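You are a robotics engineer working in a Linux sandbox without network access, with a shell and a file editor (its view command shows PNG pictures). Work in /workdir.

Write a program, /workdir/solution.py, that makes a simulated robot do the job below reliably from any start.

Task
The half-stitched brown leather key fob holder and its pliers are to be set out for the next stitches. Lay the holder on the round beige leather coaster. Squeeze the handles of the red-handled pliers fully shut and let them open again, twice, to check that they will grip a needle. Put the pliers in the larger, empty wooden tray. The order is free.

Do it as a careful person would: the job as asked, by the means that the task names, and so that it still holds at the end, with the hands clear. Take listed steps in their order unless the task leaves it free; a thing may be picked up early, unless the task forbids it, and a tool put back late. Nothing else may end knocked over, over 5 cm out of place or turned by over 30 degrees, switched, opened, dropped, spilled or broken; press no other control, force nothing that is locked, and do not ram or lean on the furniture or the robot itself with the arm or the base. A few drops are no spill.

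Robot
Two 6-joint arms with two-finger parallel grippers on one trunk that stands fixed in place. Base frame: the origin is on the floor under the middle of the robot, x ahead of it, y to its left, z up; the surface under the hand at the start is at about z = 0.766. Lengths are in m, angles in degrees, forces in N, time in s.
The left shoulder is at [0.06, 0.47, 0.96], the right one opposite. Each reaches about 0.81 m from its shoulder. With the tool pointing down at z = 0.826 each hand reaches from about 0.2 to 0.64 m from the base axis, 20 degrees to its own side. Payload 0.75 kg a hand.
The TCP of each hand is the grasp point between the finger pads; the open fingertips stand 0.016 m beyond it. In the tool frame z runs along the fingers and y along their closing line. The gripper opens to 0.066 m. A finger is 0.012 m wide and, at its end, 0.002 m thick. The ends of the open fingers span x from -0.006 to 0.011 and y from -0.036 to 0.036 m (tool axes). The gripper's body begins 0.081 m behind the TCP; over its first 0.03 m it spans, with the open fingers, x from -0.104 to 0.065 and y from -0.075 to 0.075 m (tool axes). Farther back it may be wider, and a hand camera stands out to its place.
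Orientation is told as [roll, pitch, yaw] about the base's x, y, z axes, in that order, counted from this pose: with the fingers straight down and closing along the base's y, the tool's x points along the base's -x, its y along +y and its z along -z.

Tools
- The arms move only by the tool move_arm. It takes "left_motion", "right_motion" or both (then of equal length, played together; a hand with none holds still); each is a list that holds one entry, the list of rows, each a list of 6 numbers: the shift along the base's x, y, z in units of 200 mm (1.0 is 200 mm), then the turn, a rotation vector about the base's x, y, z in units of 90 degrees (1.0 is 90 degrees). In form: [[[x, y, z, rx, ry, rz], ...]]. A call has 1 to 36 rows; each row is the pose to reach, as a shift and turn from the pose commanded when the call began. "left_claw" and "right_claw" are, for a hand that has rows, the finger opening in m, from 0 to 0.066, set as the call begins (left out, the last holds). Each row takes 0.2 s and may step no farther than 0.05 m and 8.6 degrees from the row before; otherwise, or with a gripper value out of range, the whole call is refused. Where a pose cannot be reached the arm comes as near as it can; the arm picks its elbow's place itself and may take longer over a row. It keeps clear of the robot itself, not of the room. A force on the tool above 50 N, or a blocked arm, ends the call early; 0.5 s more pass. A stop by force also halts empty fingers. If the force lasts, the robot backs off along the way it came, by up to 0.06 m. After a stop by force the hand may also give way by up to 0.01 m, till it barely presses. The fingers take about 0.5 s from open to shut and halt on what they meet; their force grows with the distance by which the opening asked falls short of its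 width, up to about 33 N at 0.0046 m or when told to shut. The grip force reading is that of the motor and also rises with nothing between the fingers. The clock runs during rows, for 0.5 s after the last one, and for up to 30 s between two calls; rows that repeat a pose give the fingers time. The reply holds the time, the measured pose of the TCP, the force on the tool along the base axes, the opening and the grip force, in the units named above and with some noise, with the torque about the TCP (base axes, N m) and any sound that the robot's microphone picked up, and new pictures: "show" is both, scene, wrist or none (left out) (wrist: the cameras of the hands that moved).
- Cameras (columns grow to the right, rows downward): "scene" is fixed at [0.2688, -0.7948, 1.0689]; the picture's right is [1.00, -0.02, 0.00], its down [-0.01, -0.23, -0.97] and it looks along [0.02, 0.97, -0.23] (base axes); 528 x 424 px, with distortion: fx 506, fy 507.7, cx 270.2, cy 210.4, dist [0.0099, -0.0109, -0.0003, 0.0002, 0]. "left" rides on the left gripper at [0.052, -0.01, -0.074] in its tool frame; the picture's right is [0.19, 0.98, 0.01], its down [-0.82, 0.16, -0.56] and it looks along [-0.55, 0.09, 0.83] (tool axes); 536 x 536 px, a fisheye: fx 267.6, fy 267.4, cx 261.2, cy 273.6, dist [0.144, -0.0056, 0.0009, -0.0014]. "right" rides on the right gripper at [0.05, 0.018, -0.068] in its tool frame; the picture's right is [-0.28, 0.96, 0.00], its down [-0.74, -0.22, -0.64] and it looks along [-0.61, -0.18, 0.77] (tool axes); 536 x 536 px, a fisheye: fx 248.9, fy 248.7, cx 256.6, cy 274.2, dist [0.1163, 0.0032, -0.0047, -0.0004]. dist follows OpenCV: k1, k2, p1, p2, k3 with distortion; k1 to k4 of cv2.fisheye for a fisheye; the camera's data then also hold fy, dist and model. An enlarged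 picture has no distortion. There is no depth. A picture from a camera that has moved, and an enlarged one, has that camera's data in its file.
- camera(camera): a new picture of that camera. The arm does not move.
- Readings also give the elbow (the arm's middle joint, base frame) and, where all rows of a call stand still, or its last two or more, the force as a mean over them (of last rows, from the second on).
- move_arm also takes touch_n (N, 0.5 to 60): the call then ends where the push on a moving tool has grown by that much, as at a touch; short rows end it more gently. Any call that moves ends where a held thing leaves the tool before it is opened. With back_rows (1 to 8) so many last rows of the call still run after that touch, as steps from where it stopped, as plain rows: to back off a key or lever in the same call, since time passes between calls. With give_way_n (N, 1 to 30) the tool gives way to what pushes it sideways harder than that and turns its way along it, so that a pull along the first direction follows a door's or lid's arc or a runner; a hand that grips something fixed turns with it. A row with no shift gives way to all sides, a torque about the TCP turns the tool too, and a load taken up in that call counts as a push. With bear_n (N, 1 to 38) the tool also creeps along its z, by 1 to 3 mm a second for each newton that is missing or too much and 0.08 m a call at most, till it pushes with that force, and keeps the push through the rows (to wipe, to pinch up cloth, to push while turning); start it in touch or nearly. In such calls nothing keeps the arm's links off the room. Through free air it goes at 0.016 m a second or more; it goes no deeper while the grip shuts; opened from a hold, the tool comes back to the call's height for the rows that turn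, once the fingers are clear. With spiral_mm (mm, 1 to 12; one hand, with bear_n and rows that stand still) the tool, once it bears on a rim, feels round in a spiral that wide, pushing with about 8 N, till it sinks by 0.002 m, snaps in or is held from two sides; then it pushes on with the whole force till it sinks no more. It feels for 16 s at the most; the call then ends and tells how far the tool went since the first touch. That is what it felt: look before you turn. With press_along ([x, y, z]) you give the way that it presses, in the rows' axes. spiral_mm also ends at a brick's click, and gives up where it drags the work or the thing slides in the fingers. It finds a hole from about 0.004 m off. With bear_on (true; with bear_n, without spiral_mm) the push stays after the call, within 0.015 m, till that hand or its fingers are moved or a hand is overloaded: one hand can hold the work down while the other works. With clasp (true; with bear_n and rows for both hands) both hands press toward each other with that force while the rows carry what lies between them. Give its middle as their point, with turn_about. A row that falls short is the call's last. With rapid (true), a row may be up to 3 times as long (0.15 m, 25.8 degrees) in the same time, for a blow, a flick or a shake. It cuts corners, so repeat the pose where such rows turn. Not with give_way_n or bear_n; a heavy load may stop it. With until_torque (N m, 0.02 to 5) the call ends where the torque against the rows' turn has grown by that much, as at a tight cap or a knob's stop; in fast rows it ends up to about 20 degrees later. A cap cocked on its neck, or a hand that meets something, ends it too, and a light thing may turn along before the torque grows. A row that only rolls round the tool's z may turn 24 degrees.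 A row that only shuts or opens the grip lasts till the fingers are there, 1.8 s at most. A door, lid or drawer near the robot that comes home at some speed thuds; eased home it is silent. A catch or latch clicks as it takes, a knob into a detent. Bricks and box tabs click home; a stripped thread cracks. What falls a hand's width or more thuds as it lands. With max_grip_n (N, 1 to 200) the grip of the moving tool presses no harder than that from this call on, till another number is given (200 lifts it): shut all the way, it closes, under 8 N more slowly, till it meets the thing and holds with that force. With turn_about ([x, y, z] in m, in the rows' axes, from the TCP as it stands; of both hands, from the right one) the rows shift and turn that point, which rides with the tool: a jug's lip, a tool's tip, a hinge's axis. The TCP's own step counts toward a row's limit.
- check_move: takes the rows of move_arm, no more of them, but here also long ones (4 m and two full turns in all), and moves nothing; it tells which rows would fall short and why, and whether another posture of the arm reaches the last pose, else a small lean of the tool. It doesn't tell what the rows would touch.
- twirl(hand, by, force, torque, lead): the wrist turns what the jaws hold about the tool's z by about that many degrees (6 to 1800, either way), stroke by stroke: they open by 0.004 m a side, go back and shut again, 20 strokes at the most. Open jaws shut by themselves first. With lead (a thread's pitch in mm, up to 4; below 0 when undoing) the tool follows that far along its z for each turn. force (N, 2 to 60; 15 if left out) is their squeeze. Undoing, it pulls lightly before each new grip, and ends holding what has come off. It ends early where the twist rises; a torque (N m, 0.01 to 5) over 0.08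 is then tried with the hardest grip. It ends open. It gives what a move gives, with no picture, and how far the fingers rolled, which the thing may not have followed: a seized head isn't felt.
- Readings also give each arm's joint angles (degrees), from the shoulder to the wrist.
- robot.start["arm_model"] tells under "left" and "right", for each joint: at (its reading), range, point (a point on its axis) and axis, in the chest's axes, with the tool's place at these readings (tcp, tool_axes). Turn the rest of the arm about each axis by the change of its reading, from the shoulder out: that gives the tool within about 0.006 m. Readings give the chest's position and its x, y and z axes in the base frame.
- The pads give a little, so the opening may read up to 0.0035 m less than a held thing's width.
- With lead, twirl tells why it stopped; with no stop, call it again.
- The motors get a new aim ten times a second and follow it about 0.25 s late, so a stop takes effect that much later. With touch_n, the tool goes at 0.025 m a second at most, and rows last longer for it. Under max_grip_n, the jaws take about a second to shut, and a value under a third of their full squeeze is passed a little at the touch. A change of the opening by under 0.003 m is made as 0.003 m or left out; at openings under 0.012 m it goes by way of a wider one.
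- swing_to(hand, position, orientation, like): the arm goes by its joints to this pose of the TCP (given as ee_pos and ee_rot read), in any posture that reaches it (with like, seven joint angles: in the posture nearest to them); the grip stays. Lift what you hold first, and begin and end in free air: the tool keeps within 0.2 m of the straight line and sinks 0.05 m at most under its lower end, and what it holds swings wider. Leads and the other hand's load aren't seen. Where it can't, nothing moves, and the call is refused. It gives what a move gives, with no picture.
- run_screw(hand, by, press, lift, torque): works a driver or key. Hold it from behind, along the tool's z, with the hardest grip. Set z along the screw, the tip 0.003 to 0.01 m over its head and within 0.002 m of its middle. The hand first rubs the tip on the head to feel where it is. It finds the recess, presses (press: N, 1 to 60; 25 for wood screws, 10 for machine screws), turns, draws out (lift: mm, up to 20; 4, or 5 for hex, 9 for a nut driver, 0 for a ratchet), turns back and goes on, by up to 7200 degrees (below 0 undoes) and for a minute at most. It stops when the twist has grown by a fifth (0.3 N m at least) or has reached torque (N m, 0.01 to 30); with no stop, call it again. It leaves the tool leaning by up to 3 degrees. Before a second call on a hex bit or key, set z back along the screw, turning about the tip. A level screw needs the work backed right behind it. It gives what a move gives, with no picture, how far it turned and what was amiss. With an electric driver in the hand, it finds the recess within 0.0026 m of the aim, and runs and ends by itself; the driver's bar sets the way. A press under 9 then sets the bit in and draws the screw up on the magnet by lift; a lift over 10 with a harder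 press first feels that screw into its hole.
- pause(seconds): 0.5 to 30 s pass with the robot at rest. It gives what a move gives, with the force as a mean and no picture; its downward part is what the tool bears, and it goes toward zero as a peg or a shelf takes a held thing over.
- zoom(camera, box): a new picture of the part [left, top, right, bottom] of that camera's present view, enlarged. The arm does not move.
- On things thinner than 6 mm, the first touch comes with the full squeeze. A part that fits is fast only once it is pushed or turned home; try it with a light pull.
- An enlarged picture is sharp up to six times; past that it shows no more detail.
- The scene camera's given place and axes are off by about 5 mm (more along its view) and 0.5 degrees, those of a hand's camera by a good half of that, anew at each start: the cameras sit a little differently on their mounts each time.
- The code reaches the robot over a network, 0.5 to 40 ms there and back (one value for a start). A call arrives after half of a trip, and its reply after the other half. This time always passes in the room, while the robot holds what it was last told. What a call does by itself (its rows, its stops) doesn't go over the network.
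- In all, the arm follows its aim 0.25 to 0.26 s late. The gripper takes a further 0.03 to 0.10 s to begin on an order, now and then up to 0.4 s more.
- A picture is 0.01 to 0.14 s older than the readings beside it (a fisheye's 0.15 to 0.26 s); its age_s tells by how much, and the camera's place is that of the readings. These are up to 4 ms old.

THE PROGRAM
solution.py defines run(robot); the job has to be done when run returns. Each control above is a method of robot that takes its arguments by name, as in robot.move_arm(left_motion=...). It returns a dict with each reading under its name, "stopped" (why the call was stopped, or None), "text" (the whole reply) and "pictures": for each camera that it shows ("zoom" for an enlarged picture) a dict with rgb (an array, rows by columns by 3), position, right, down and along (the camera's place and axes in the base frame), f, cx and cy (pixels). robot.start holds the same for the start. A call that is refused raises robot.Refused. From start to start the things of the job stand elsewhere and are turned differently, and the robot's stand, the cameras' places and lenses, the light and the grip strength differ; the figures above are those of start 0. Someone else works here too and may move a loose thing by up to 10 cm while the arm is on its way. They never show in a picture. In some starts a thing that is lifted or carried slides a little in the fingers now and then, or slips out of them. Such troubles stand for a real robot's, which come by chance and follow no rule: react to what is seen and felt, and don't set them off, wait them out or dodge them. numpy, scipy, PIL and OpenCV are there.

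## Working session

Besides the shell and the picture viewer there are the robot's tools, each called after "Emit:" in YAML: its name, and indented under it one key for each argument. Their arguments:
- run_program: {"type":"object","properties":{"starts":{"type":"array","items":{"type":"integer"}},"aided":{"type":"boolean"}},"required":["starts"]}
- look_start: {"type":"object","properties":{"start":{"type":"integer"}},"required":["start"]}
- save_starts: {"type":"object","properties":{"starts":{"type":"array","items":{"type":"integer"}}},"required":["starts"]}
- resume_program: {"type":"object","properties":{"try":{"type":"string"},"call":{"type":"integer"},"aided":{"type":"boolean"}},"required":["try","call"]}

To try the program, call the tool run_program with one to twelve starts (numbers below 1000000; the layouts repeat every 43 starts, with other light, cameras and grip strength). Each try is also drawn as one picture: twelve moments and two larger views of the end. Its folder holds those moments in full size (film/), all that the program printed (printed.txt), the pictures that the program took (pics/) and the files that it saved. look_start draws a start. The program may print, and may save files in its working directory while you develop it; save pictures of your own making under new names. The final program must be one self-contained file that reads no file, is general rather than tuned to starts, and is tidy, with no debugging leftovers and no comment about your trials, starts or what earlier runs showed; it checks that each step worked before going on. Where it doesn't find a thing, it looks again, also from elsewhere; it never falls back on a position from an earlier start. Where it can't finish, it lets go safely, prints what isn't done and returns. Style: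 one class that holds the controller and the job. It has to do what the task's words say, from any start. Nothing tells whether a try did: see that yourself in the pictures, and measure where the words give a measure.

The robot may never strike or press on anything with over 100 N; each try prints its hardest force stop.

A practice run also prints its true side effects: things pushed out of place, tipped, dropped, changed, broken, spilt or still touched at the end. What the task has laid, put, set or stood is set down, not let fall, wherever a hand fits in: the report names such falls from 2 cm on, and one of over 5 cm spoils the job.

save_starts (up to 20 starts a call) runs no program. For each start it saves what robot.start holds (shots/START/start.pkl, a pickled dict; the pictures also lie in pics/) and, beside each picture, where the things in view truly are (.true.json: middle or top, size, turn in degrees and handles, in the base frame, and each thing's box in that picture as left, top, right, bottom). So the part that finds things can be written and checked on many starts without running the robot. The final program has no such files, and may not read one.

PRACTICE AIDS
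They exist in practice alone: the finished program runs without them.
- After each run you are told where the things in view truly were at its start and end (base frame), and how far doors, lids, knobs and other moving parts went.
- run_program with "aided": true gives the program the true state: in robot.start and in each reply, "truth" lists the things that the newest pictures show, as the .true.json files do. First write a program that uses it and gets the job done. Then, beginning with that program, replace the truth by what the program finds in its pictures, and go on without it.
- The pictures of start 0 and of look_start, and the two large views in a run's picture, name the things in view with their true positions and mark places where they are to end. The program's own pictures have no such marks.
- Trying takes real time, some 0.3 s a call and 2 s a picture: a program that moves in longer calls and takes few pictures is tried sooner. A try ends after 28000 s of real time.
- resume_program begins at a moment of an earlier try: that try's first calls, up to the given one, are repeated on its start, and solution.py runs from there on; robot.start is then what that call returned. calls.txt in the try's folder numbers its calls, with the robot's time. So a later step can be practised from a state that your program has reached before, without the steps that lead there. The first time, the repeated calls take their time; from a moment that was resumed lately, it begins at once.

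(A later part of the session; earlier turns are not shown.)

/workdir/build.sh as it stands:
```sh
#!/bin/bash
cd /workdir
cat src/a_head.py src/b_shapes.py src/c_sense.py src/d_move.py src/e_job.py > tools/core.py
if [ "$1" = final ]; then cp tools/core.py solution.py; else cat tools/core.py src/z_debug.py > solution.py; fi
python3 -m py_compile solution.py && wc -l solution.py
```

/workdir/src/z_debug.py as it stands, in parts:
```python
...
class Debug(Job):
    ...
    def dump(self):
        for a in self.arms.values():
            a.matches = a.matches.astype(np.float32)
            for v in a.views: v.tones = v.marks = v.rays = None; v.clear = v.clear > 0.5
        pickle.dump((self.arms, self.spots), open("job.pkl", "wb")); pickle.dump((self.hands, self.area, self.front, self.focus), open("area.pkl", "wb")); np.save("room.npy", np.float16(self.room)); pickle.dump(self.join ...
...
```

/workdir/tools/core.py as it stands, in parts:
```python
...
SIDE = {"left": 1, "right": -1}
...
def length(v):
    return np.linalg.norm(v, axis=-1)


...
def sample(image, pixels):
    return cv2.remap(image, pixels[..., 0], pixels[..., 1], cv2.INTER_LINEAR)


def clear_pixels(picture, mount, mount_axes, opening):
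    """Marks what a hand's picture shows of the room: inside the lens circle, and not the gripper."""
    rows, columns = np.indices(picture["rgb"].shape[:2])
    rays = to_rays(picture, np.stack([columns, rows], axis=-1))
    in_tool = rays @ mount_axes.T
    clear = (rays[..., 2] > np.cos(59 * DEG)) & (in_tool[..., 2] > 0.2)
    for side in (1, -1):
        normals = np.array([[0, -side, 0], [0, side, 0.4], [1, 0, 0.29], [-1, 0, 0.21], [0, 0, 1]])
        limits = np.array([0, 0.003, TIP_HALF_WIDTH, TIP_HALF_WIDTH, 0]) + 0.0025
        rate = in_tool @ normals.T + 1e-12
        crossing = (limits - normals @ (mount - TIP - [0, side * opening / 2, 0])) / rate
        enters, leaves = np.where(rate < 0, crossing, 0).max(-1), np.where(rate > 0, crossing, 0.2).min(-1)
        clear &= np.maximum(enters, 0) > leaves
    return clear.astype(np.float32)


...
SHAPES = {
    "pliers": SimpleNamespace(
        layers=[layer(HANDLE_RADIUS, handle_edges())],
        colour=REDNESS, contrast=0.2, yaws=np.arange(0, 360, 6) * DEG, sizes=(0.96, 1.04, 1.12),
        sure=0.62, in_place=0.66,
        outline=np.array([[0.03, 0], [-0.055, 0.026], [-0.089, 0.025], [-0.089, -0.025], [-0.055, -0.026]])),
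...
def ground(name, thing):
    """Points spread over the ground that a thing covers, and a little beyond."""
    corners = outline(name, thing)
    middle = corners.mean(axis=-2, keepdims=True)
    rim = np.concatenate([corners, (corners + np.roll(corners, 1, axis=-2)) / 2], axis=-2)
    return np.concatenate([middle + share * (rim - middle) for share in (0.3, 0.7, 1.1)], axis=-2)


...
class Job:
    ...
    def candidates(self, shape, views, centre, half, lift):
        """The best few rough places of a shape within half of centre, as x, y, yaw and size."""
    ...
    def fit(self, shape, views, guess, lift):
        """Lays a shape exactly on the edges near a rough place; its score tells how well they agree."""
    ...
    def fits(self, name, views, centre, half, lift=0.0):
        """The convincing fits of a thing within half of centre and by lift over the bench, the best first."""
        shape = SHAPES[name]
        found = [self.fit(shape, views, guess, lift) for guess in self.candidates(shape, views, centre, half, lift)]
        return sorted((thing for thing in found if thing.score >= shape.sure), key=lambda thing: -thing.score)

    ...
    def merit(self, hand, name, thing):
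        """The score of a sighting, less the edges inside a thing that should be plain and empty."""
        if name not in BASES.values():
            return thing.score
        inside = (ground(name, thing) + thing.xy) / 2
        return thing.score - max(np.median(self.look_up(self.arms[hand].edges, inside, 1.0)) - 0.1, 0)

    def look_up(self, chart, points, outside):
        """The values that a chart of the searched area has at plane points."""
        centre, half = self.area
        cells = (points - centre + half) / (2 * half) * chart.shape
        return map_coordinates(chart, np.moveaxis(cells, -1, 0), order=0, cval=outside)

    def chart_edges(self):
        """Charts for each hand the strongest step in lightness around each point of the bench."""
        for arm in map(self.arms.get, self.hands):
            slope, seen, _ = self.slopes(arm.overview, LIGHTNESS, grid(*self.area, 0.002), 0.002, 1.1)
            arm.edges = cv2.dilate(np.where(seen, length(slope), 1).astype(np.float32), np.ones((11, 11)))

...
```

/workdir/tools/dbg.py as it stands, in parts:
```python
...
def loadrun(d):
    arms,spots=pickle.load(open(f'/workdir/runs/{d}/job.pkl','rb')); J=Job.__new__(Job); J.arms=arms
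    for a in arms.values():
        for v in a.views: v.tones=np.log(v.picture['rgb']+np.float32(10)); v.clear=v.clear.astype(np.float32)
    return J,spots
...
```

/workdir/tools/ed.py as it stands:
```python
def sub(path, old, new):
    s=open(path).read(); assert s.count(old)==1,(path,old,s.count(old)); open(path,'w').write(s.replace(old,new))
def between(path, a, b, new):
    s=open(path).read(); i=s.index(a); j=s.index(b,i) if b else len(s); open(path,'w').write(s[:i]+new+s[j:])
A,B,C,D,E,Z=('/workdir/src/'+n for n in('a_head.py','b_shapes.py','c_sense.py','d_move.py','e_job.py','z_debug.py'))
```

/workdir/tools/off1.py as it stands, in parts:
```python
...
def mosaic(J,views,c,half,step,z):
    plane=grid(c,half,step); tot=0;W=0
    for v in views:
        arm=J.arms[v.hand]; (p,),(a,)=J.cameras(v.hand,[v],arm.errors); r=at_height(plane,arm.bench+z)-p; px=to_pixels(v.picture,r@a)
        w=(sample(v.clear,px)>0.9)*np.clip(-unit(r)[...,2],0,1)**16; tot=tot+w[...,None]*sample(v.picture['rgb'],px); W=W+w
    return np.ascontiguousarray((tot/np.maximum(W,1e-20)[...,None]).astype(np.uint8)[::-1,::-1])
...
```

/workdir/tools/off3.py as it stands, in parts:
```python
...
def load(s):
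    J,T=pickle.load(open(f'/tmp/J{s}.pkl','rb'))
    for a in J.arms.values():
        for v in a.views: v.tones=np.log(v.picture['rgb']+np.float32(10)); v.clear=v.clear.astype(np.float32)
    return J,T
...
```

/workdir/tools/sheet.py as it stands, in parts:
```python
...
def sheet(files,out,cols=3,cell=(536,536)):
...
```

```bash
cd /workdir && for s in 25 28; do echo == $s; grep -E "cal|see|MISS|not conf|check|plan|route|grip|touch|STOP|TROUBLE" runs/025_start$s/log.txt | grep -v "  cal" | cut -c1-170 | awk '!/plan/ || prev!~/plan/ {print} {prev=$0}'; grep "cal" runs/025_start$s/log.txt | sed -n '1p;2p;$p'; done
```

```text
== 25
[29 t61] see pliers left 12 xy [204.1 720.7] yaw 172.9 size 0.976 lift 0.0 score 0.81/0.81 seen 1.00 [0.48, 0.44, 0.43]
[29 t61] see holder left 12 xy [216.5 990. ] yaw 115.9 size 0.964 lift 0.0 score 0.51/0.51 seen 1.00 [0.28, 0.28, 0.27]
[29 t61] see coaster left 12 xy [ 67.7 744.5] yaw -1.4 size 0.981 lift 0.0 score 0.92/0.92 seen 1.00 [0.58, 0.37, 0.0]
[29 t61] see tray left 12 xy [445.7 715.9] yaw 35.3 size 0.974 lift 0.0 score 0.90/0.90 seen 1.00 [0.57, 0.56, 0.42]
[29 t61] plan pliers left [-40.  18. -16.   0.  -5.   0.] 0.83 in_tray xy [469.6 732.8] yaw 35.3 size 0.976 lift 0.0
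[32 t97] same tray left 1 xy [445.4 715.7] yaw 35.4 size 0.967 lift 0.0 score 0.86/0.86 seen 0.86 []
[32 t97] plan pliers left [-40.  18. -16.   0.  -5.   0.] 0.87 in_tray xy [469.3 732.7] yaw 35.4 size 0.976 lift 0.0
[35 t106] same pliers left 1 xy [204.6 721.9] yaw 172.6 size 0.979 lift 0.0 score 0.85/0.85 seen 1.00 []
[35 t106] plan pliers left [-40.  18. -16.   0.  -5.   0.] 0.87 in_tray xy [469.3 732.7] yaw 35.4 size 0.976 lift 0.0
[37 t109] same pliers left 1 xy [204.8 721.9] yaw 172.6 size 0.980 lift 0.7 score 0.87/0.87 seen 1.00 []
[39 t112] same pliers left 1 xy [204.9 721.9] yaw 172.6 size 0.978 lift 1.2 score 0.89/0.89 seen 0.93 []
[40 t114] grip left 26.0 -> 26.0 0.0 tip [242.  698.6  34.7]
[44 t119] touch 0.4
[45 t121] grip left 0.0 -> 6.7 28.3 tip [243.4 703.1   1.4]
[46 t121] route [60. 15.] True
[47 t123] STOP the left hand was stopped: stopped in row 5 (left hand): the held thing left the tool; the commanded pose is now the measured one 8 F [-1.6, -0.9, -0.9] op
[47 t123] TROUBLE the left hand was stopped: stopped in row 5 (left hand): the held thing left the tool; the
[48 t125] grip left 0.0 -> 0.0 21.8 tip [246.6 704.5  35.6]
[50 t126] grip left 26.0 -> 26.0 0.0 tip [247.4 704.2  35.7]
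[53 t131] grip left 66.0 -> 66.0 0.0 tip [249.7 703.4 110.6]
[53 t131] plan pliers left [-40.  18. -16.   0.  -5.   0.] 0.87 in_tray xy [469.3 732.7] yaw 35.4 size 0.976 lift 0.0
[58 t142] same tray left 1 xy [445.8 715.6] yaw 35.6 size 0.968 lift 0.0 score 0.85/0.85 seen 0.88 []
[58 t142] plan pliers left [-40.  18. -16.   0.  -5.   0.] 0.86 in_tray xy [469.6 732.7] yaw 35.6 size 0.976 lift 0.0
[61 t151] same pliers left 1 xy [207.8 725.3] yaw 173.0 size 0.982 lift 0.0 score 0.85/0.85 seen 1.00 []
[61 t151] plan pliers left [-40.  18. -16.   0.  -5.   0.] 0.87 in_tray xy [469.6 732.7] yaw 35.6 size 0.976 lift 0.0
[63 t155] same pliers left 1 xy [208.5 724.9] yaw 173.0 size 0.976 lift 1.2 score 0.87/0.87 seen 0.97 []
[65 t157] same pliers left 1 xy [208.3 724.8] yaw 173.2 size 0.977 lift 1.2 score 0.88/0.88 seen 0.93 []
[66 t159] grip left 26.0 -> 26.0 0.0 tip [244.9 701.2  33.6]
[69 t163] touch -0.0
[70 t165] grip left 0.0 -> 6.7 28.4 tip [246.7 706.1   1. ]
[71 t165] route [60. 15.] True
[75 t179] check tray left 1 xy [442.  716.1] yaw 35.3 size 0.935 lift 0.0 score 0.67/0.91 seen 0.51 []
[78 t184] touch -1.6
[79 t185] grip left 26.0 -> 25.6 0.1 tip [428.9 723.8   4.8]
[82 t191] grip left 66.0 -> 65.8 0.1 tip [433.1 723.3 110.8]
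[85 t195] same pliers left 1 xy [470.6 731.5] yaw 35.1 size 0.971 lift 5.8 score 0.82/0.82 seen 1.00 []
[85 t195] same tray left 1 xy [445.2 715.7] yaw 35.7 size 0.965 lift 0.0 score 0.85/0.85 seen 0.86 []
[85 t195] plan pliers left [-60.   0.   0.   0.   0.   0.] 0.14 in_place xy [471.2 732. ] yaw 35.1 size 0.976 lift 0.0
[88 t199] same pliers left 1 xy [471.2 732.5] yaw 35.4 size 0.979 lift 4.6 score 0.83/0.83 seen 1.00 []
[88 t199] plan pliers left [-60.   0.   0.   0.   0.   0.] 0.15 in_place xy [470.9 732.2] yaw 35.4 size 0.976 lift 0.0
[90 t202] same pliers left 1 xy [471.  732.3] yaw 35.3 size 0.978 lift 5.2 score 0.85/0.85 seen 1.00 []
[92 t204] same pliers left 1 xy [470.9 732.4] yaw 35.2 size 0.976 lift 5.5 score 0.86/0.86 seen 1.00 []
[95 t208] touch -0.4
[96 t210] grip left 0.0 -> 38.4 28.2 tip [424.2 700.    5.2]
[98 t212] grip left 66.0 -> 66.0 0.0 tip [424.4 699.7   5.3]
[99 t213] same pliers left 1 xy [471.5 736.2] yaw 32.7 size 0.973 lift 5.5 score 0.85/0.85 seen 0.92 []
[100 t215] grip left 0.0 -> 38.4 28.3 tip [424.4 700.    5.4]
[102 t217] grip left 66.0 -> 66.0 0.1 tip [424.4 699.9   5.5]
[103 t217] same pliers left 1 xy [473.7 736.5] yaw 35.1 size 0.978 lift 5.2 score 0.85/0.85 seen 0.93 []
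[105 t221] plan holder left [-12.  -0.   0.   0.   0.   0.] 0.11 on_coaster xy [ 67.7 744.5] yaw 115.9 size 0.964 lift 0.0
[108 t227] same coaster left 1 xy [ 68.2 746.3] yaw -2.6 size 0.992 lift 0.0 score 0.92/0.92 seen 1.00 []
[108 t227] plan holder left [-12.  -0.   0.   0.   0.   0.] 0.11 on_coaster xy [ 68.2 746.3] yaw 115.9 size 0.964 lift 0.0
[111 t233] same holder left 1 xy [215.5 991.5] yaw 116.1 size 0.998 lift 0.0 score 0.77/0.77 seen 1.00 []
[111 t233] plan holder left [-12.  -0.   0.   0.   0.   0.] 0.12 on_coaster xy [ 68.2 746.3] yaw 116.1 size 0.998 lift 0.0
[113 t237] same holder left 1 xy [214.5 991.7] yaw 116.4 size 1.010 lift 0.0 score 0.84/0.84 seen 1.00 []
[115 t239] same holder left 1 xy [214.4 992. ] yaw 116.5 size 1.020 lift 0.0 score 0.80/0.80 seen 1.00 []
[118 t244] touch 3.4
[119 t246] grip left 0.0 -> 55.6 9.9 tip [222.3 983.6   4.4]
[120 t246] route [135.  15.] False
[122 t251] STOP the left hand was stopped: stopped in row 7 (left hand): the held thing left the tool; the commanded pose is now the measured one 28 F [-0.5, -0.4, 0.3] o
[122 t251] TROUBLE the left hand was stopped: stopped in row 7 (left hand): the held thing left the tool; the
[123 t252] grip left 0.0 -> 0.0 20.7 tip [262.  915.2  22.6]
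[125 t254] grip left 66.0 -> 65.7 0.0 tip [262.1 915.5  22.7]
[127 t258] plan holder left [-12.  -0.   0.   0.   0.   0.] 0.11 on_coaster xy [ 68.2 746.3] yaw 115.4 size 1.020 lift 0.0
[130 t263] same coaster left 1 xy [ 68.6 746.1] yaw -0.9 size 0.991 lift 0.0 score 0.92/0.92 seen 1.00 []
[130 t263] plan holder left [-12.  -0.   0.   0.   0.   0.] 0.11 on_coaster xy [ 68.6 746.1] yaw 115.4 size 1.020 lift 0.0
[133 t269]   not confirmed holder xy [257.5 922. ] yaw 111.2 size 1.127 lift 0.0 score 0.02/0.02 seen 1.00
[133 t269] see holder left 1 xy [232.5 970.1] yaw 114.1 size 0.991 lift 0.0 score 0.77/0.77 seen 1.00 [0.39, 0.27, 0.0]
[133 t269] plan holder left [-12.  -0.   0.   0.   0.   0.] 0.06 on_coaster xy [ 68.6 746.1] yaw 114.1 size 0.991 lift 0.0
[135 t273] same holder left 1 xy [232.2 969.4] yaw 114.1 size 0.997 lift 0.0 score 0.81/0.81 seen 1.00 []
[137 t276] same holder left 1 xy [232.  969.6] yaw 114.1 size 1.008 lift 0.0 score 0.79/0.79 seen 1.00 []
[140 t280] touch 2.4
[141 t283] grip left 0.0 -> 55.0 10.3 tip [238.4 961.7   3.9]
[142 t283] route [135.  15.] False
[147 t294] touch 2.3
[148 t296] grip left 66.0 -> 66.0 0.0 tip [ 74.3 738.    6.5]
[151 t300] same holder left 1 xy [ 72.9 745.5] yaw 111.9 size 1.003 lift 3.5 score 0.81/0.81 seen 1.00 []
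[155 t306] same holder left 1 xy [ 74.3 745.8] yaw 113.1 size 0.985 lift 3.5 score 0.75/0.75 seen 1.00 []
[155 t306] same coaster left 1 xy [ 71.7 749. ] yaw -6.6 size 0.990 lift 0.0 score 0.79/0.80 seen 0.68 []
[157 t311] same pliers left 1 xy [472.2 735.4] yaw 35.2 size 0.970 lift 5.4 score 0.82/0.82 seen 1.00 []
[157 t311] same tray left 1 xy [443.9 719.1] yaw 35.2 size 0.965 lift 0.0 score 0.86/0.86 seen 0.85 []
[159 t316] same holder left 1 xy [ 73.9 745.4] yaw 112.9 size 0.984 lift 3.5 score 0.75/0.75 seen 1.00 []
[159 t316] same coaster left 1 xy [ 71.5 748.4] yaw -5.9 size 0.992 lift 0.0 score 0.80/0.80 seen 0.70 []
[16 t34]   cal left 618 [ 0.1 -0.1 -2.9 -1.6 -2.8 -0.  -0.1 -0. ] 767.9 mount [ 53.9 -16.7 -72.5]
[28 t56]   cal left 1220 [ 0.2 -0.1 -2.9 -1.7 -2.8 -0.1 -0.1 -0.1] 767.2 mount [ 53.9 -16.7 -72.5]
[159 t316]   cal left 6492 [ 0.5  0.1 -2.9 -2.1 -2.8 -0.1 -0.1 -0.1] 763.6 mount [ 53.9 -16.7 -72.5]
== 28
[30 t58] see pliers right 12 xy [ 253.  -445.9] yaw -166.7 size 0.960 lift 0.0 score 0.91/0.91 seen 1.00 [0.56, 0.49, 0.0]
[30 t58] see holder right 12 xy [ 544.  -495.5] yaw 29.3 size 0.954 lift 0.0 score 0.63/0.63 seen 1.00 [0.39, 0.27, 0.27]
[30 t58] see coaster right 12 xy [ 366.5 -332.9] yaw 1.4 size 0.961 lift 0.0 score 0.97/0.97 seen 1.00 [0.91, 0.53, 0.0]
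[30 t58] see tray right 12 xy [ 274.6 -790.4] yaw 175.7 size 1.019 lift 0.0 score 0.67/0.67 seen 1.00 [0.59, 0.56, 0.5]
[69 t158] see coaster right 18 xy [ 366.8 -332.9] yaw -0.7 size 0.959 lift 0.0 score 0.97/0.97 seen 1.00 [0.76, 0.56, 0.0]
[69 t158] plan pliers right [-40.  18. 164.   0.   5.   0.] 0.67 in_tray xy [ 245.9 -788.3] yaw 175.7 size 0.960 lift 0.0
[72 t183]   not confirmed tray xy [ 270.  -793.8] yaw 175.2 size 0.971 lift 0.0 score 0.64/0.64 seen 0.86
[72 t183] see tray right 1 xy [ 263.  -799.1] yaw 175.2 size 0.905 lift 0.0 score 0.87/0.87 seen 0.88 [0.5, 0.48, 0.36]
[72 t183] plan pliers right [-40.  18. 164.   0.   0.   0.] 1.11 in_tray xy [ 234.3 -796.7] yaw 175.2 size 0.960 lift 0.0
[75 t190] same pliers right 1 xy [ 253.1 -446.1] yaw -166.9 size 0.966 lift 0.0 score 0.93/0.93 seen 1.00 []
[75 t190] plan pliers right [-40.  18. 164.   0.   0.   0.] 1.11 in_tray xy [ 234.3 -796.7] yaw 175.2 size 0.960 lift 0.0
[77 t193] same pliers right 1 xy [ 252.8 -445.6] yaw -167.4 size 0.954 lift 1.2 score 0.93/0.93 seen 0.84 []
[79 t196] same pliers right 1 xy [ 253.1 -445.9] yaw -167.2 size 0.965 lift 0.2 score 0.94/0.94 seen 0.76 []
[80 t198] grip right 26.0 -> 26.0 0.1 tip [ 293.1 -455.    34.9]
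[84 t203] touch -0.6
[85 t205] grip right 0.0 -> 6.8 33.0 tip [ 296.1 -454.3   -0.5]
[86 t205] route [60. 45.] True
[89 t214] check tray right 1 xy [ 260.4 -800. ] yaw 175.2 size 0.883 lift 0.0 score 0.37/0.94 seen 0.27 []
[93 t220] touch -1.3
[94 t222] grip right 26.0 -> 25.5 0.0 tip [ 271.4 -817.5    3.9]
[97 t227] grip right 66.0 -> 65.5 0.1 tip [ 271.3 -818.1  111.6]
[100 t232] same pliers right 1 xy [ 233.9 -796.9] yaw 176.9 size 0.949 lift 5.4 score 0.90/0.90 seen 1.00 []
[100 t232] same tray right 1 xy [ 263.  -799.7] yaw 175.3 size 0.907 lift 0.0 score 0.90/0.90 seen 0.93 []
[100 t232] plan pliers right [-60.   0. 180.   0.   0.   0.] 0.44 in_place xy [ 233.8 -797.7] yaw 176.9 size 0.960 lift 0.0
[103 t238] same pliers right 1 xy [ 233.7 -797.9] yaw 176.9 size 0.962 lift 2.7 score 0.92/0.92 seen 1.00 []
[103 t238] plan pliers right [-60.   0. 180.   0.   0.   0.] 0.44 in_place xy [ 233.7 -797.9] yaw 176.9 size 0.960 lift 0.0
[105 t241] same pliers right 1 xy [ 233.7 -798.1] yaw 177.0 size 0.958 lift 3.2 score 0.92/0.92 seen 1.00 []
[107 t243] same pliers right 1 xy [ 233.8 -798. ] yaw 177.0 size 0.962 lift 2.8 score 0.92/0.92 seen 1.00 []
[110 t248] touch -2.7
[111 t249] grip right 0.0 -> 37.7 32.9 tip [ 290.8 -802.1    2.7]
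[113 t251] grip right 66.0 -> 65.8 0.1 tip [ 290.6 -802.2    2.6]
[114 t252] same pliers right 1 xy [ 233.9 -798.7] yaw 176.6 size 0.963 lift 3.1 score 0.92/0.92 seen 1.00 []
[115 t254] grip right 0.0 -> 37.7 33.3 tip [ 290.2 -802.3    2.6]
[117 t256] grip right 66.0 -> 65.8 0.1 tip [ 290.6 -802.     2.6]
[118 t256] same pliers right 1 xy [ 233.6 -798.4] yaw 176.1 size 0.959 lift 3.4 score 0.92/0.92 seen 1.00 []
[120 t261] plan holder right [-12.  -0.   0.   0. -10.   0.] 0.46 on_coaster xy [ 366.8 -332.9] yaw 29.3 size 0.954 lift 0.0
[123 t267] same coaster right 1 xy [ 367.  -333.2] yaw -1.4 size 0.961 lift 0.0 score 0.97/0.97 seen 1.00 []
[123 t267] plan holder right [-12.  -0.   0.   0. -10.   0.] 0.46 on_coaster xy [ 367.  -333.2] yaw 29.3 size 0.954 lift 0.0
[126 t273] same holder right 1 xy [ 544.1 -495.8] yaw 29.8 size 0.962 lift 0.0 score 0.75/0.75 seen 1.00 []
[126 t273] plan holder right [-12.  -0.   0.   0.   5.   0.] 0.47 on_coaster xy [ 367.  -333.2] yaw 19.8 size 0.962 lift 0.0
[128 t276] same holder right 1 xy [ 544.1 -495.9] yaw 29.5 size 0.960 lift 0.0 score 0.81/0.81 seen 1.00 []
[130 t279] same holder right 1 xy [ 544.4 -495.6] yaw 29.5 size 0.963 lift 0.0 score 0.77/0.77 seen 1.00 []
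[133 t284] touch -1.2
[134 t287] grip right 0.0 -> 54.9 9.6 tip [ 535.8 -500.9   -0.2]
[135 t287] route [150.  15.] False
[140 t299] touch -0.2
[141 t301] grip right 66.0 -> 65.8 0.1 tip [ 359.6 -336.5    3.9]
[144 t305]   not confirmed holder xy [ 373.4 -336.1] yaw 16.3 size 0.966 lift 3.4 score 0.35/0.35 seen 1.00
[144 t305] see holder right 1 xy [ 364.6 -338.8] yaw 15.9 size 0.971 lift 3.4 score 0.82/0.82 seen 1.00 [0.44, 0.31, 0.0]
[148 t311] same holder right 1 xy [ 364.7 -338.8] yaw 15.9 size 0.966 lift 3.4 score 0.78/0.78 seen 1.00 []
[148 t311] same coaster right 1 xy [ 369.8 -333.7] yaw -0.7 size 0.964 lift 0.0 score 0.94/0.94 seen 0.75 []
[150 t316] same pliers right 1 xy [ 233.9 -798.3] yaw 176.2 size 0.958 lift 3.3 score 0.90/0.90 seen 1.00 []
[150 t316] same tray right 1 xy [ 265.8 -799.3] yaw 175.3 size 0.901 lift 0.0 score 0.90/0.90 seen 0.89 []
[152 t322] same holder right 1 xy [ 364.5 -338.6] yaw 16.1 size 0.964 lift 3.4 score 0.79/0.79 seen 1.00 []
[152 t322] same coaster right 1 xy [ 369.6 -333.6] yaw 0.0 size 0.965 lift 0.0 score 0.94/0.94 seen 0.74 []
[16 t28]   cal right 770 [ 0.  -0.  -3.2 -0.7  0.7 -0.1 -0.  -0. ] 757.4 mount [ 47.6  11.4 -68.5]
[29 t53]   cal right 1236 [ 0.  -0.1 -3.2 -0.6  0.7 -0.2 -0.  -0.1] 758.9 mount [ 47.6  11.4 -68.5]
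[152 t322]   cal right 7258 [ 0.3 -0.  -3.2 -0.8  0.8 -0.2  0.1 -0.1] 757.4 mount [ 47.6  11.4 -68.5]
```

View /workdir/runs/025_start25/film.png

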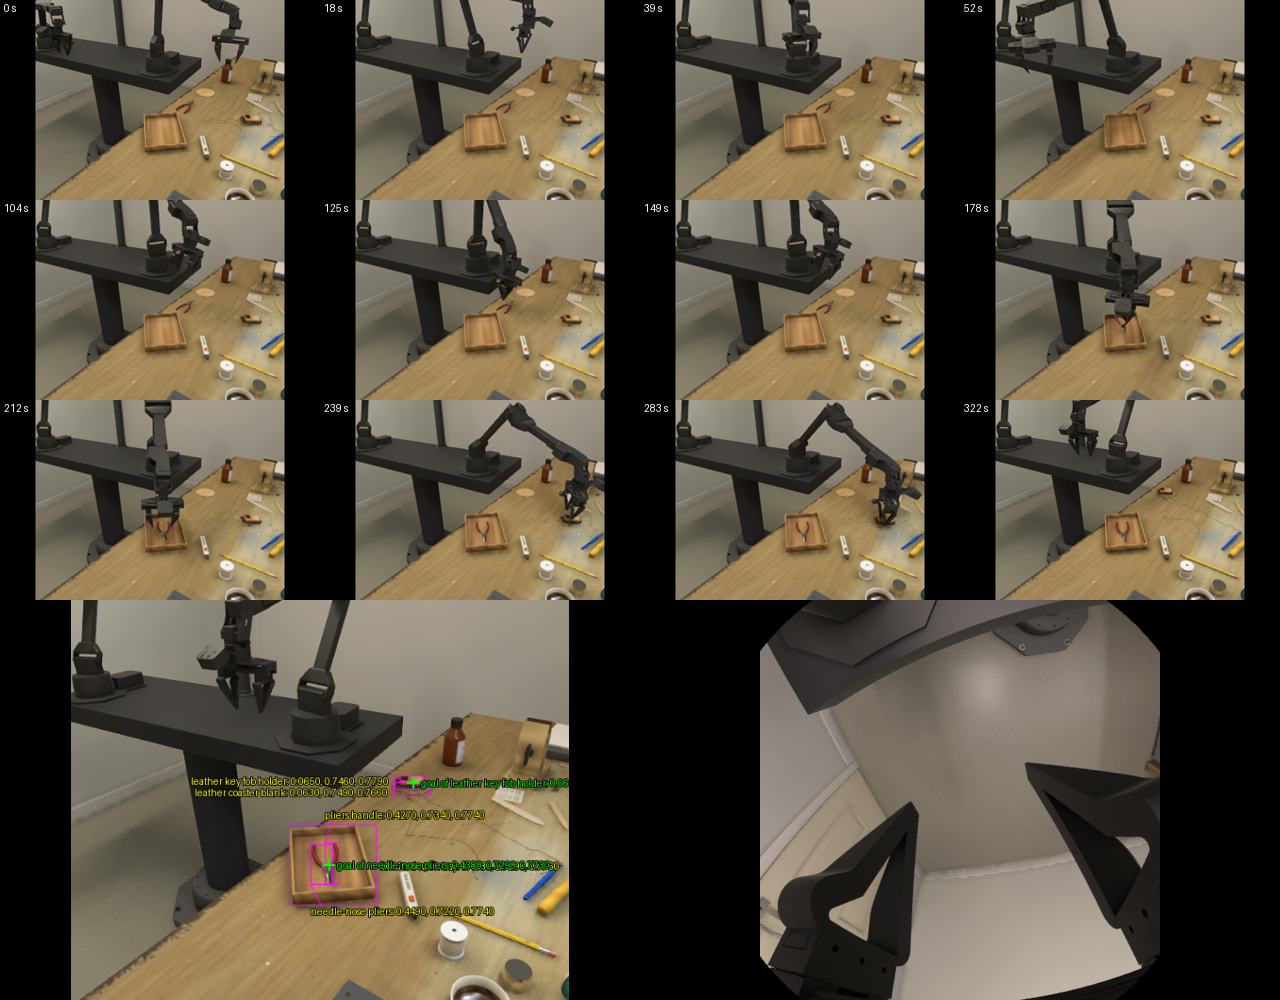

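```bash
cd /workdir && cat tools/off3.py | head -40; cat > /tmp/t.py <<'EOF'
import sys; sys.path.insert(0,'/workdir/tools')
from dbg import *
ims=[]
for d,n in (("025_start28",12),("025_start25",12)):
    J,S=loadrun(d); J.hands,J.area,J.front,J.focus=pickle.load(open(f"runs/{d}/area.pkl","rb"))
    h=J.hands[0]; a=J.arms[h]; a.overview=a.views[:n]; a.errors=S[0]['errors']; a.bench=S[0]['bench']
    places=np.array([v.tcp[:2] for v in a.overview]); J.area=(places.min(0)+places.max(0))/2,np.ptp(places,axis=0)/2+0.28
    J.chart_edges()
    im=mosaic(J,a.overview,*J.area,0.0014,0.001)
    for name in ("coaster","tray"):
        sh=SHAPES[name]
        for g in J.candidates(sh,a.overview,*J.area,0):
            t=J.fit(sh,a.overview,g,0); print(d,name,t.xy.round(3),round(t.size,2),round(t.score,2),round(J.merit(h,name,t),2))
    ims.append((im,d))
sheet(ims,'/workdir/view/a.png',2,(800,600))
EOF
OMP_NUM_THREADS=1 python3 /tmp/t.py
```

```text
import sys,time,pickle; sys.path.insert(0,'/workdir/tools')
from off1 import *
def load(s):
    J,T=pickle.load(open(f'/tmp/J{s}.pkl','rb'))
    for a in J.arms.values():
        for v in a.views: v.tones=np.log(v.picture['rgb']+np.float32(10)); v.clear=v.clear.astype(np.float32)
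    return J,T
def patch(J,v,xy,yaw,size,z,half=0.055,step=0.0004):
    arm=J.arms[v.hand]; (p,),(a,)=J.cameras(v.hand,[v],arm.errors)
    plane=xy+size*turned(grid((0,0),half,step),yaw); r=at_height(plane,arm.bench+z*size)-p
    im=sample(v.picture['rgb'],to_pixels(v.picture,r@a))
    d=p-at_height(xy,arm.bench); 
    return np.ascontiguousarray(im[::-1,::-1]),turned(d[:2],-yaw)/d[2],d[2]
def overlay(im,edges,half=0.055,step=0.0004,col=(0,255,0)):
    for e in edges:
        i,j=(half-e[:2])/step-1; cv2.circle(im,(int(round(j)),int(round(i))),1,col,-1)
if __name__=='__main__':
  ims=[]
  for s in sys.argv[1:]:
    J,T=load(s); xy,yaw,sz=truth_of(T,'holder')
    for h in SIDE:
        arm=J.arms[h]
        f=J.find('holder',arm.views[:6],xy,0.04)[0]
        P=[(patch(J,v,f.xy,yaw,sz,0.0225),k) for k,v in enumerate(arm.views)]
        P=sorted([p for p in P if p[0][0].mean()>30],key=lambda p:length(p[0][1]))[:3]
        for (im,sl,z),k in P:
            im=(255*(im/255.)**0.6).astype(np.uint8)
            ims.append((im,f'{s}{h}{k} {sl} {z:.2f}'))
  sheet(ims,'view/a.png',6,(275,275))
025_start28 coaster [ 0.37 -0.33] 0.96 0.97 0.29
025_start28 coaster [ 0.62 -0.91] 0.81 0.91 0.22
025_start28 coaster [ 0.78 -0.87] 1.14 0.53 0.27
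025_start28 coaster [ 0.79 -0.89] 0.73 0.0 -0.19
025_start28 tray [ 0.28 -0.79] 1.02 0.67 0.67
025_start28 tray [ 0.53 -0.98] 0.99 0.59 0.59
025_start28 tray [ 0.26 -0.79] 1.05 0.56 0.56
025_start28 tray [ 0.59 -0.05] 1.09 0.5 0.38
025_start25 coaster [0.07 0.74] 0.98 0.92 0.92
025_start25 coaster [0.65 1.06] 1.04 0.58 0.22
025_start25 coaster [-0.    0.97] 0.77 0.0 0.0
025_start25 coaster [0.55 0.99] 0.89 0.37 0.21
025_start25 tray [0.45 0.72] 0.97 0.9 0.84
025_start25 tray [0.43 0.7 ] 0.97 0.57 0.48
025_start25 tray [0.45 0.72] 0.97 0.56 0.53
025_start25 tray [0.7  0.94] 0.99 0.42 0.42
```

View /workdir/view/a.png

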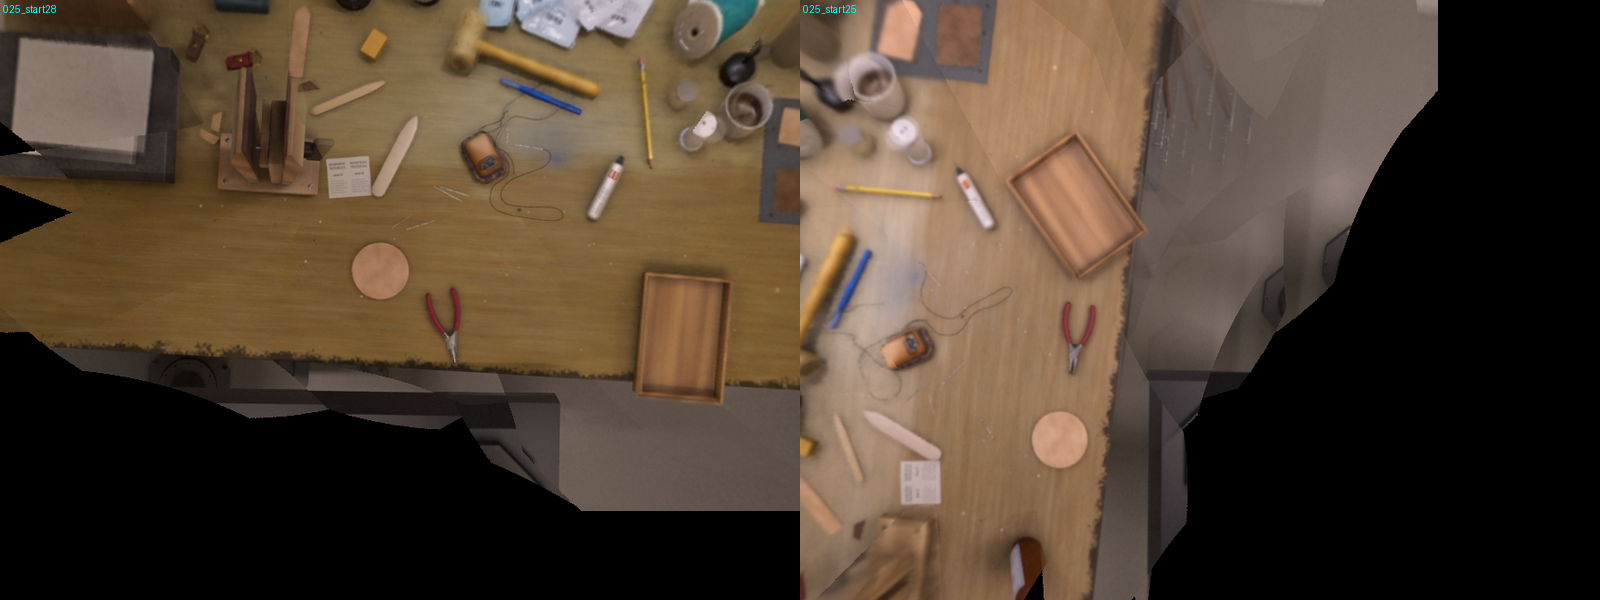

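```bash
cd /workdir && cat > /tmp/t.py <<'EOF'
import sys; sys.path.insert(0,'/workdir/tools')
from dbg import *
ims=[]
for d,n in (("025_start28",12),):
    J,S=loadrun(d); J.hands,J.area,J.front,J.focus=pickle.load(open(f"runs/{d}/area.pkl","rb"))
    h=J.hands[0]; a=J.arms[h]; a.overview=a.views[:n]; a.errors=S[0]['errors']; a.bench=S[0]['bench']
    places=np.array([v.tcp[:2] for v in a.overview]); J.area=(places.min(0)+places.max(0))/2,np.ptp(places,axis=0)/2+0.28
    J.chart_edges(); print(J.area,a.edges.shape)
    im=np.uint8(np.clip(a.edges,0,1)*255)[...,None].repeat(3,2).copy()
    t=S[2]['thing']; inside=(ground("coaster",t)+t.xy)/2
    print(J.look_up(a.edges,inside,1.0).round(2))
    for p in (inside-J.area[0]+J.area[1])/0.002: im[int(p[0]),int(p[1])]=(255,0,0)
    ims.append((np.ascontiguousarray(im[::-1,::-1]),d))
sheet(ims,'/workdir/view/a.png',1,(800,500))
EOF
OMP_NUM_THREADS=1 python3 /tmp/t.py
```

```text
(array([ 0.39, -0.36]), array([0.4 , 0.63])) (402, 629)
[0.06 0.15 1.02 1.02 1.02 0.93 0.93 0.93 0.93 0.26 0.06 0.06 0.06 0.15 0.4  1.02 1.02 1.02 0.93 0.93 0.93 0.93 0.09 0.06 0.06 0.55 0.57 1.11 1.11 1.02 0.93 0.93 0.78 0.06 0.06 0.04 0.06 0.16 0.57 1.11 1.11 1.02 1.02
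 0.93 0.78 0.75 0.06 0.05 0.06 0.61 0.57 1.11 1.11 0.93 0.78 0.78 0.89 0.06 0.06 0.04 0.05 0.15 0.61 1.11 1.11 1.02 0.66 0.78 0.89 0.54 0.06 0.05]
```

View /workdir/view/a.png

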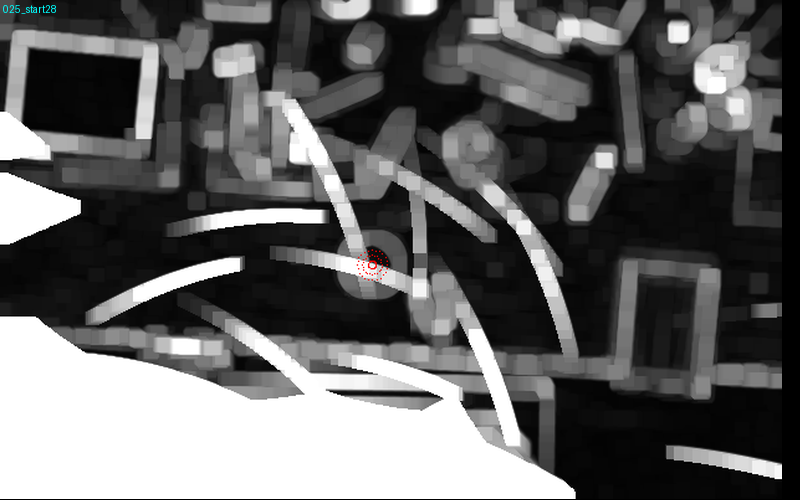

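```bash
cd /workdir && python3 - <<'EOF'
import sys; sys.path.insert(0,"tools")
from ed import *
sub(A, "pixels[..., 1], cv2.INTER_LINEAR)", "pixels[..., 1], cv2.INTER_LINEAR, borderMode=cv2.BORDER_REPLICATE)")
sub(A, "    return clear.astype(np.float32)\n", "    return np.pad(clear[1:-1, 1:-1], 1).astype(np.float32)\n")
sub("/workdir/tools/dbg.py", "v.clear=v.clear.astype(np.float32)", "v.clear=np.pad(v.clear[1:-1,1:-1],1).astype(np.float32)")
EOF
./build.sh; OMP_NUM_THREADS=1 python3 /tmp/t.py
```

```text
1348 solution.py
(array([ 0.39, -0.36]), array([0.4 , 0.63])) (402, 629)
[0.06 0.06 0.06 0.06 0.06 0.06 0.06 0.06 0.06 0.05 0.06 0.06 0.06 0.06 0.06 0.06 0.06 0.06 0.06 0.06 0.06 0.06 0.06 0.06 0.06 0.06 0.06 0.06 0.06 0.05 0.05 0.05 0.06 0.06 0.06 0.04 0.06 0.06 0.06 0.06 0.06 0.06 0.05
 0.05 0.05 0.06 0.06 0.05 0.06 0.06 0.13 0.04 0.05 0.06 0.05 0.04 0.05 0.06 0.06 0.04 0.05 0.06 0.06 0.05 0.05 0.05 0.05 0.04 0.04 0.06 0.06 0.05]
```

View /workdir/view/a.png

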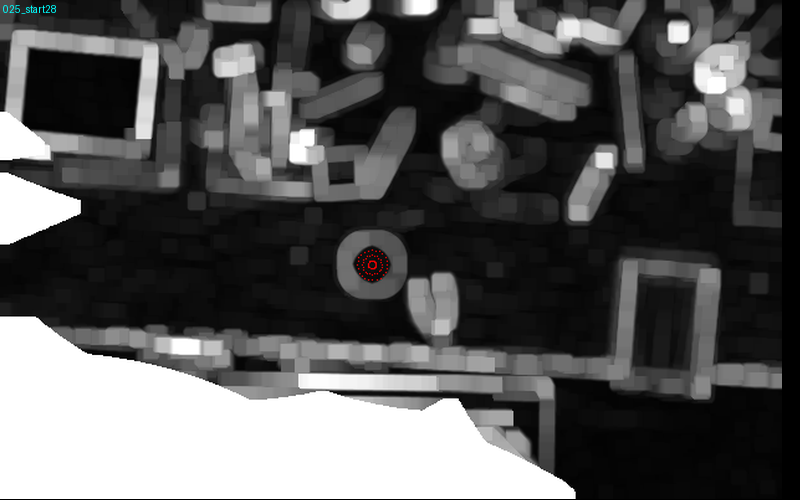

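```bash
cd /workdir && ls runs/*/job.pkl | sed 's/runs\///;s/\/job.pkl//' | tail -62 | tr '\n' ' '; cat > tools/margins.py <<'EOF'
import sys; sys.path.insert(0,'/workdir/tools')
from dbg import *
for d in sys.argv[1:]:
    J,S=loadrun(d); J.hands=list(SIDE)
    first=[s for s in S if s['n']==S[0]['n']]
    for h,a in J.arms.items():
        sp=[s for s in first if s['hand']==h][0]; a.overview=[a.views[k] for k in sp['views']]; a.errors=sp['errors']; a.bench=sp['bench']
    places=np.array([v.tcp[:2] for a in J.arms.values() for v in a.overview]); J.area=(places.min(0)+places.max(0))/2,np.ptp(places,axis=0)/2+0.28
    J.chart_edges(); o=[]
    for name,sh in SHAPES.items():
        ref=[s for s in S if s['name']==name and s['ok'] and s['n']>S[0]['n']][0]['thing']
        good=[];bad=[(0,np.zeros(2))]
        for h,a in J.arms.items():
            m=0
            for g in J.candidates(sh,a.overview,*J.area,0):
                t=J.fit(sh,a.overview,g,0); v=J.merit(h,name,t)
                if length(t.xy-ref.xy)<0.11: m=max(m,v)
                else: bad.append((v,t.xy))
            good.append(m)
        b=max(bad,key=lambda b:b[0])
        o.append(f"{name[0]} {good[0]:.2f} {good[1]:.2f} x{b[0]:.2f}"+(f"@{b[1].round(2)}" if b[0]>sh.sure-0.04 else ""))
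    print(d," | ".join(o),flush=True)
EOF
L=($(ls -d runs/01[789]_* runs/02[01]_* | sed 's/runs\///')); echo ${#L[@]}; n=$(( ${#L[@]} / 2 ))
OMP_NUM_THREADS=1 timeout 560 python3 tools/margins.py ${L[@]:0:$n} > /tmp/m1.txt 2>&1 &
OMP_NUM_THREADS=1 timeout 560 python3 tools/margins.py ${L[@]:$n} > /tmp/m2.txt 2>&1; wait; cat /tmp/m1.txt /tmp/m2.txt
```

```text
004_start0 004_start3 005_start11 006_start0 006_start1 006_start2 006_start7 007_start10 007_start3 007_start7 008_start1 008_start11 008_start14 008_start7 009_start0 009_start2 009_start4 009_start5 009_start6 009_start8 010_start12 010_start13 010_start15 010_start16 010_start17 010_start18 010_start19 010_start9 019_start16 019_start43 019_start44 019_start45 019_start57 019_start62 020_start19 020_start44 020_start49 020_start51 020_start58 020_start88 021_start10 021_start12 021_start18 025_start25 025_start28 17
Traceback (most recent call last):
  File "/workdir/tools/margins.py", line 4, in <module>
    J,S=loadrun(d); J.hands=list(SIDE)
        ~~~~~~~^^^
  File "/workdir/tools/dbg.py", line 4, in loadrun
    arms,spots=pickle.load(open(f'/workdir/runs/{d}/job.pkl','rb')); J=Job.__new__(Job); J.arms=arms
                           ~~~~^^^^^^^^^^^^^^^^^^^^^^^^^^^^^^^^^^^
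FileNotFoundError: [Errno 2] No such file or directory: '/workdir/runs/017_start16/job.pkl'
020_start19 p 0.93 0.92 x0.57 | h 0.60 0.69 x0.37 | c 0.98 0.98 x0.42 | t 0.67 0.89 x0.30
020_start44 p 0.85 0.84 x0.51 | h 0.62 0.65 x0.38 | c 0.93 0.00 x0.60@[0.67 0.47] | t 0.81 0.89 x0.43
020_start49 p 0.82 0.87 x0.52 | h 0.47 0.73 x0.38 | c 0.91 0.88 x0.61@[0.54 0.25] | t 0.66 0.93 x0.40
020_start51 p 0.91 0.91 x0.55 | h 0.65 0.71 x0.31 | c 0.96 0.94 x0.51 | t 0.73 0.93 x0.00
020_start58 p 0.91 0.90 x0.55 | h 0.61 0.70 x0.34 | c 0.97 0.00 x0.54 | t 0.82 0.94 x0.37
020_start88 p 0.83 0.81 x0.51 | h 0.49 0.55 x0.34 | c 0.98 0.96 x0.26 | t 0.74 0.93 x0.43
021_start10 p 0.82 0.85 x0.50 | h 0.56 0.78 x0.33 | c 0.97 0.96 x0.62@[0.58 0.13] | t 0.00 0.89 x0.42
021_start12 p 0.81 0.85 x0.61@[ 0.19 -0.05] | h 0.38 0.79 x0.37 | c 0.94 0.95 x0.54 | t 0.00 0.92 x0.36
021_start18 p 0.84 0.83 x0.51 | h 0.62 0.79 x0.42 | c 0.98 0.98 x0.37 | t 0.81 0.93 x0.00
```

```bash
cd /workdir && L=($(ls -d runs/009_* runs/010_* runs/019_* | sed 's/runs\///')); n=$(( ${#L[@]} / 2 ))
OMP_NUM_THREADS=1 timeout 560 python3 tools/margins.py ${L[@]:0:$n} > /tmp/m1.txt 2>&1 &
OMP_NUM_THREADS=1 timeout 560 python3 tools/margins.py ${L[@]:$n} > /tmp/m2.txt 2>&1; wait; cat /tmp/m1.txt /tmp/m2.txt
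```

```text
009_start0 p 0.87 0.88 x0.53 | h 0.55 0.72 x0.53@[ 0.57 -0.67] | c 0.98 0.00 x0.90@[0.39 0.57] | t 0.83 0.94 x0.42
009_start2 p 0.81 0.84 x0.49 | h 0.43 0.67 x0.38 | c 0.96 0.96 x0.34 | t 0.00 0.92 x0.39
009_start4 p 0.82 0.86 x0.52 | h 0.67 0.78 x0.40 | c 0.97 0.97 x0.94@[ 0.42 -0.59] | t 0.85 0.95 x0.00
009_start5 p 0.88 0.86 x0.53 | h 0.67 0.70 x0.37 | c 0.98 0.00 x0.92@[0.41 0.6 ] | t 0.88 0.94 x0.36
009_start6 p 0.91 0.92 x0.55 | h 0.54 0.75 x0.39 | c 0.97 0.85 x0.55 | t 0.82 0.94 x0.00
009_start8 p 0.87 0.87 x0.53 | h 0.60 0.69 x0.25 | c 0.92 0.87 x0.45 | t 0.22 0.90 x0.51
010_start12 p 0.81 0.86 x0.60@[ 0.18 -0.05] | h 0.43 0.80 x0.37 | c 0.94 0.95 x0.54 | t 0.00 0.92 x0.37
010_start13 p 0.86 0.90 x0.55 | h 0.61 0.78 x0.39 | c 0.98 0.98 x0.36 | t 0.79 0.95 x0.30
010_start15 p 0.87 0.86 x0.52 | h 0.59 0.73 x0.33 | c 0.97 0.00 x0.57@[ 0.78 -0.38] | t 0.56 0.93 x0.48
010_start16 p 0.90 0.92 x0.56 | h 0.65 0.74 x0.37 | c 0.99 0.98 x0.74@[ 0.74 -0.53] | t 0.88 0.73 x0.36
010_start17 p 0.82 0.82 x0.50 | h 0.58 0.77 x0.39 | c 0.96 0.96 x0.43 | t 0.79 0.93 x0.43
010_start18 p 0.84 0.84 x0.51 | h 0.62 0.78 x0.41 | c 0.98 0.98 x0.36 | t 0.73 0.93 x0.00
010_start19 p 0.93 0.92 x0.57 | h 0.62 0.70 x0.42 | c 0.98 0.98 x0.42 | t 0.67 0.89 x0.29
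010_start9 p 0.77 0.86 x0.51 | h 0.58 0.78 x0.37 | c 0.96 0.97 x0.38 | t 0.80 0.72 x0.00
019_start16 p 0.90 0.92 x0.56 | h 0.66 0.75 x0.37 | c 0.99 0.97 x0.72@[ 0.74 -0.54] | t 0.88 0.73 x0.37
019_start43 p 0.83 0.89 x0.54 | h 0.63 0.80 x0.38 | c 0.95 0.00 x0.89@[0.39 0.57] | t 0.84 0.94 x0.50
019_start44 p 0.85 0.84 x0.51 | h 0.61 0.68 x0.38 | c 0.93 0.00 x0.59@[0.67 0.47] | t 0.81 0.90 x0.45
019_start45 p 0.86 0.86 x0.52 | h 0.58 0.68 x0.41 | c 0.96 0.95 x0.74@[ 0.62 -0.42] | t 0.00 0.93 x0.36
019_start57 p 0.81 0.89 x0.53 | h 0.56 0.66 x0.36 | c 0.89 0.87 x0.38 | t 0.75 0.92 x0.32
019_start62 p 0.88 0.88 x0.54 | h 0.49 0.51 x0.32 | c 0.98 0.97 x0.50 | t 0.78 0.90 x0.20
```

```bash
cd /workdir && cat > tools/margins2.py <<'EOF'
import sys; sys.path.insert(0,'/workdir/tools')
from dbg import *
for d in sys.argv[1:]:
    J,S=loadrun(d); J.hands=[h for h in SIDE if J.arms[h].views]
    first=[s for s in S if s['n']==S[0]['n']]
    for h in J.hands:
        a=J.arms[h]; sp=[s for s in first if s['hand']==h][0]; a.overview=[a.views[k] for k in sp['views']]; a.errors=sp['errors']; a.bench=sp['bench']
    places=np.array([v.tcp[:2] for h in J.hands for v in J.arms[h].overview]); J.area=(places.min(0)+places.max(0))/2,np.ptp(places,axis=0)/2+0.28
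    J.chart_edges(); o=[]
    for name,sh in SHAPES.items():
        ref=[s for s in S if s['name']==name and s['ok'] and len(s['views'])==1][0]['thing']
        for h in J.hands:
            a=J.arms[h]
            for t in J.fits(name,a.overview,*J.area):
                g=np.r_[t.xy,t.yaw,t.size]
                halves=[J.fit(sh,a.overview[k::2],g,0) for k in (0,1)]
                singles=[J.fit(sh,[v],g,0) for v in a.overview]
                o.append(dict(run=d,name=name,hand=h,true=bool(length(t.xy-ref.xy)<0.03),thing=t,merit=J.merit(h,name,t),halves=halves,singles=singles,im=mosaic(J,a.overview,t.xy,0.12,0.0012,0.003)))
    pickle.dump(o,open(f'/tmp/mg_{d}.pkl','wb'))
EOF
L=($(ls -d runs/009_* runs/010_* runs/019_* runs/020_* runs/021_* runs/025_* | sed 's/runs\///')); n=$(( ${#L[@]} / 2 ))
OMP_NUM_THREADS=1 timeout 570 python3 tools/margins2.py ${L[@]:0:$n} > /tmp/m1.txt 2>&1 &
OMP_NUM_THREADS=1 timeout 570 python3 tools/margins2.py ${L[@]:$n} > /tmp/m2.txt 2>&1; wait; cat /tmp/m1.txt /tmp/m2.txt; ls /tmp/mg_* | wc -l; echo ${#L[@]}
```

```text
24
31
```

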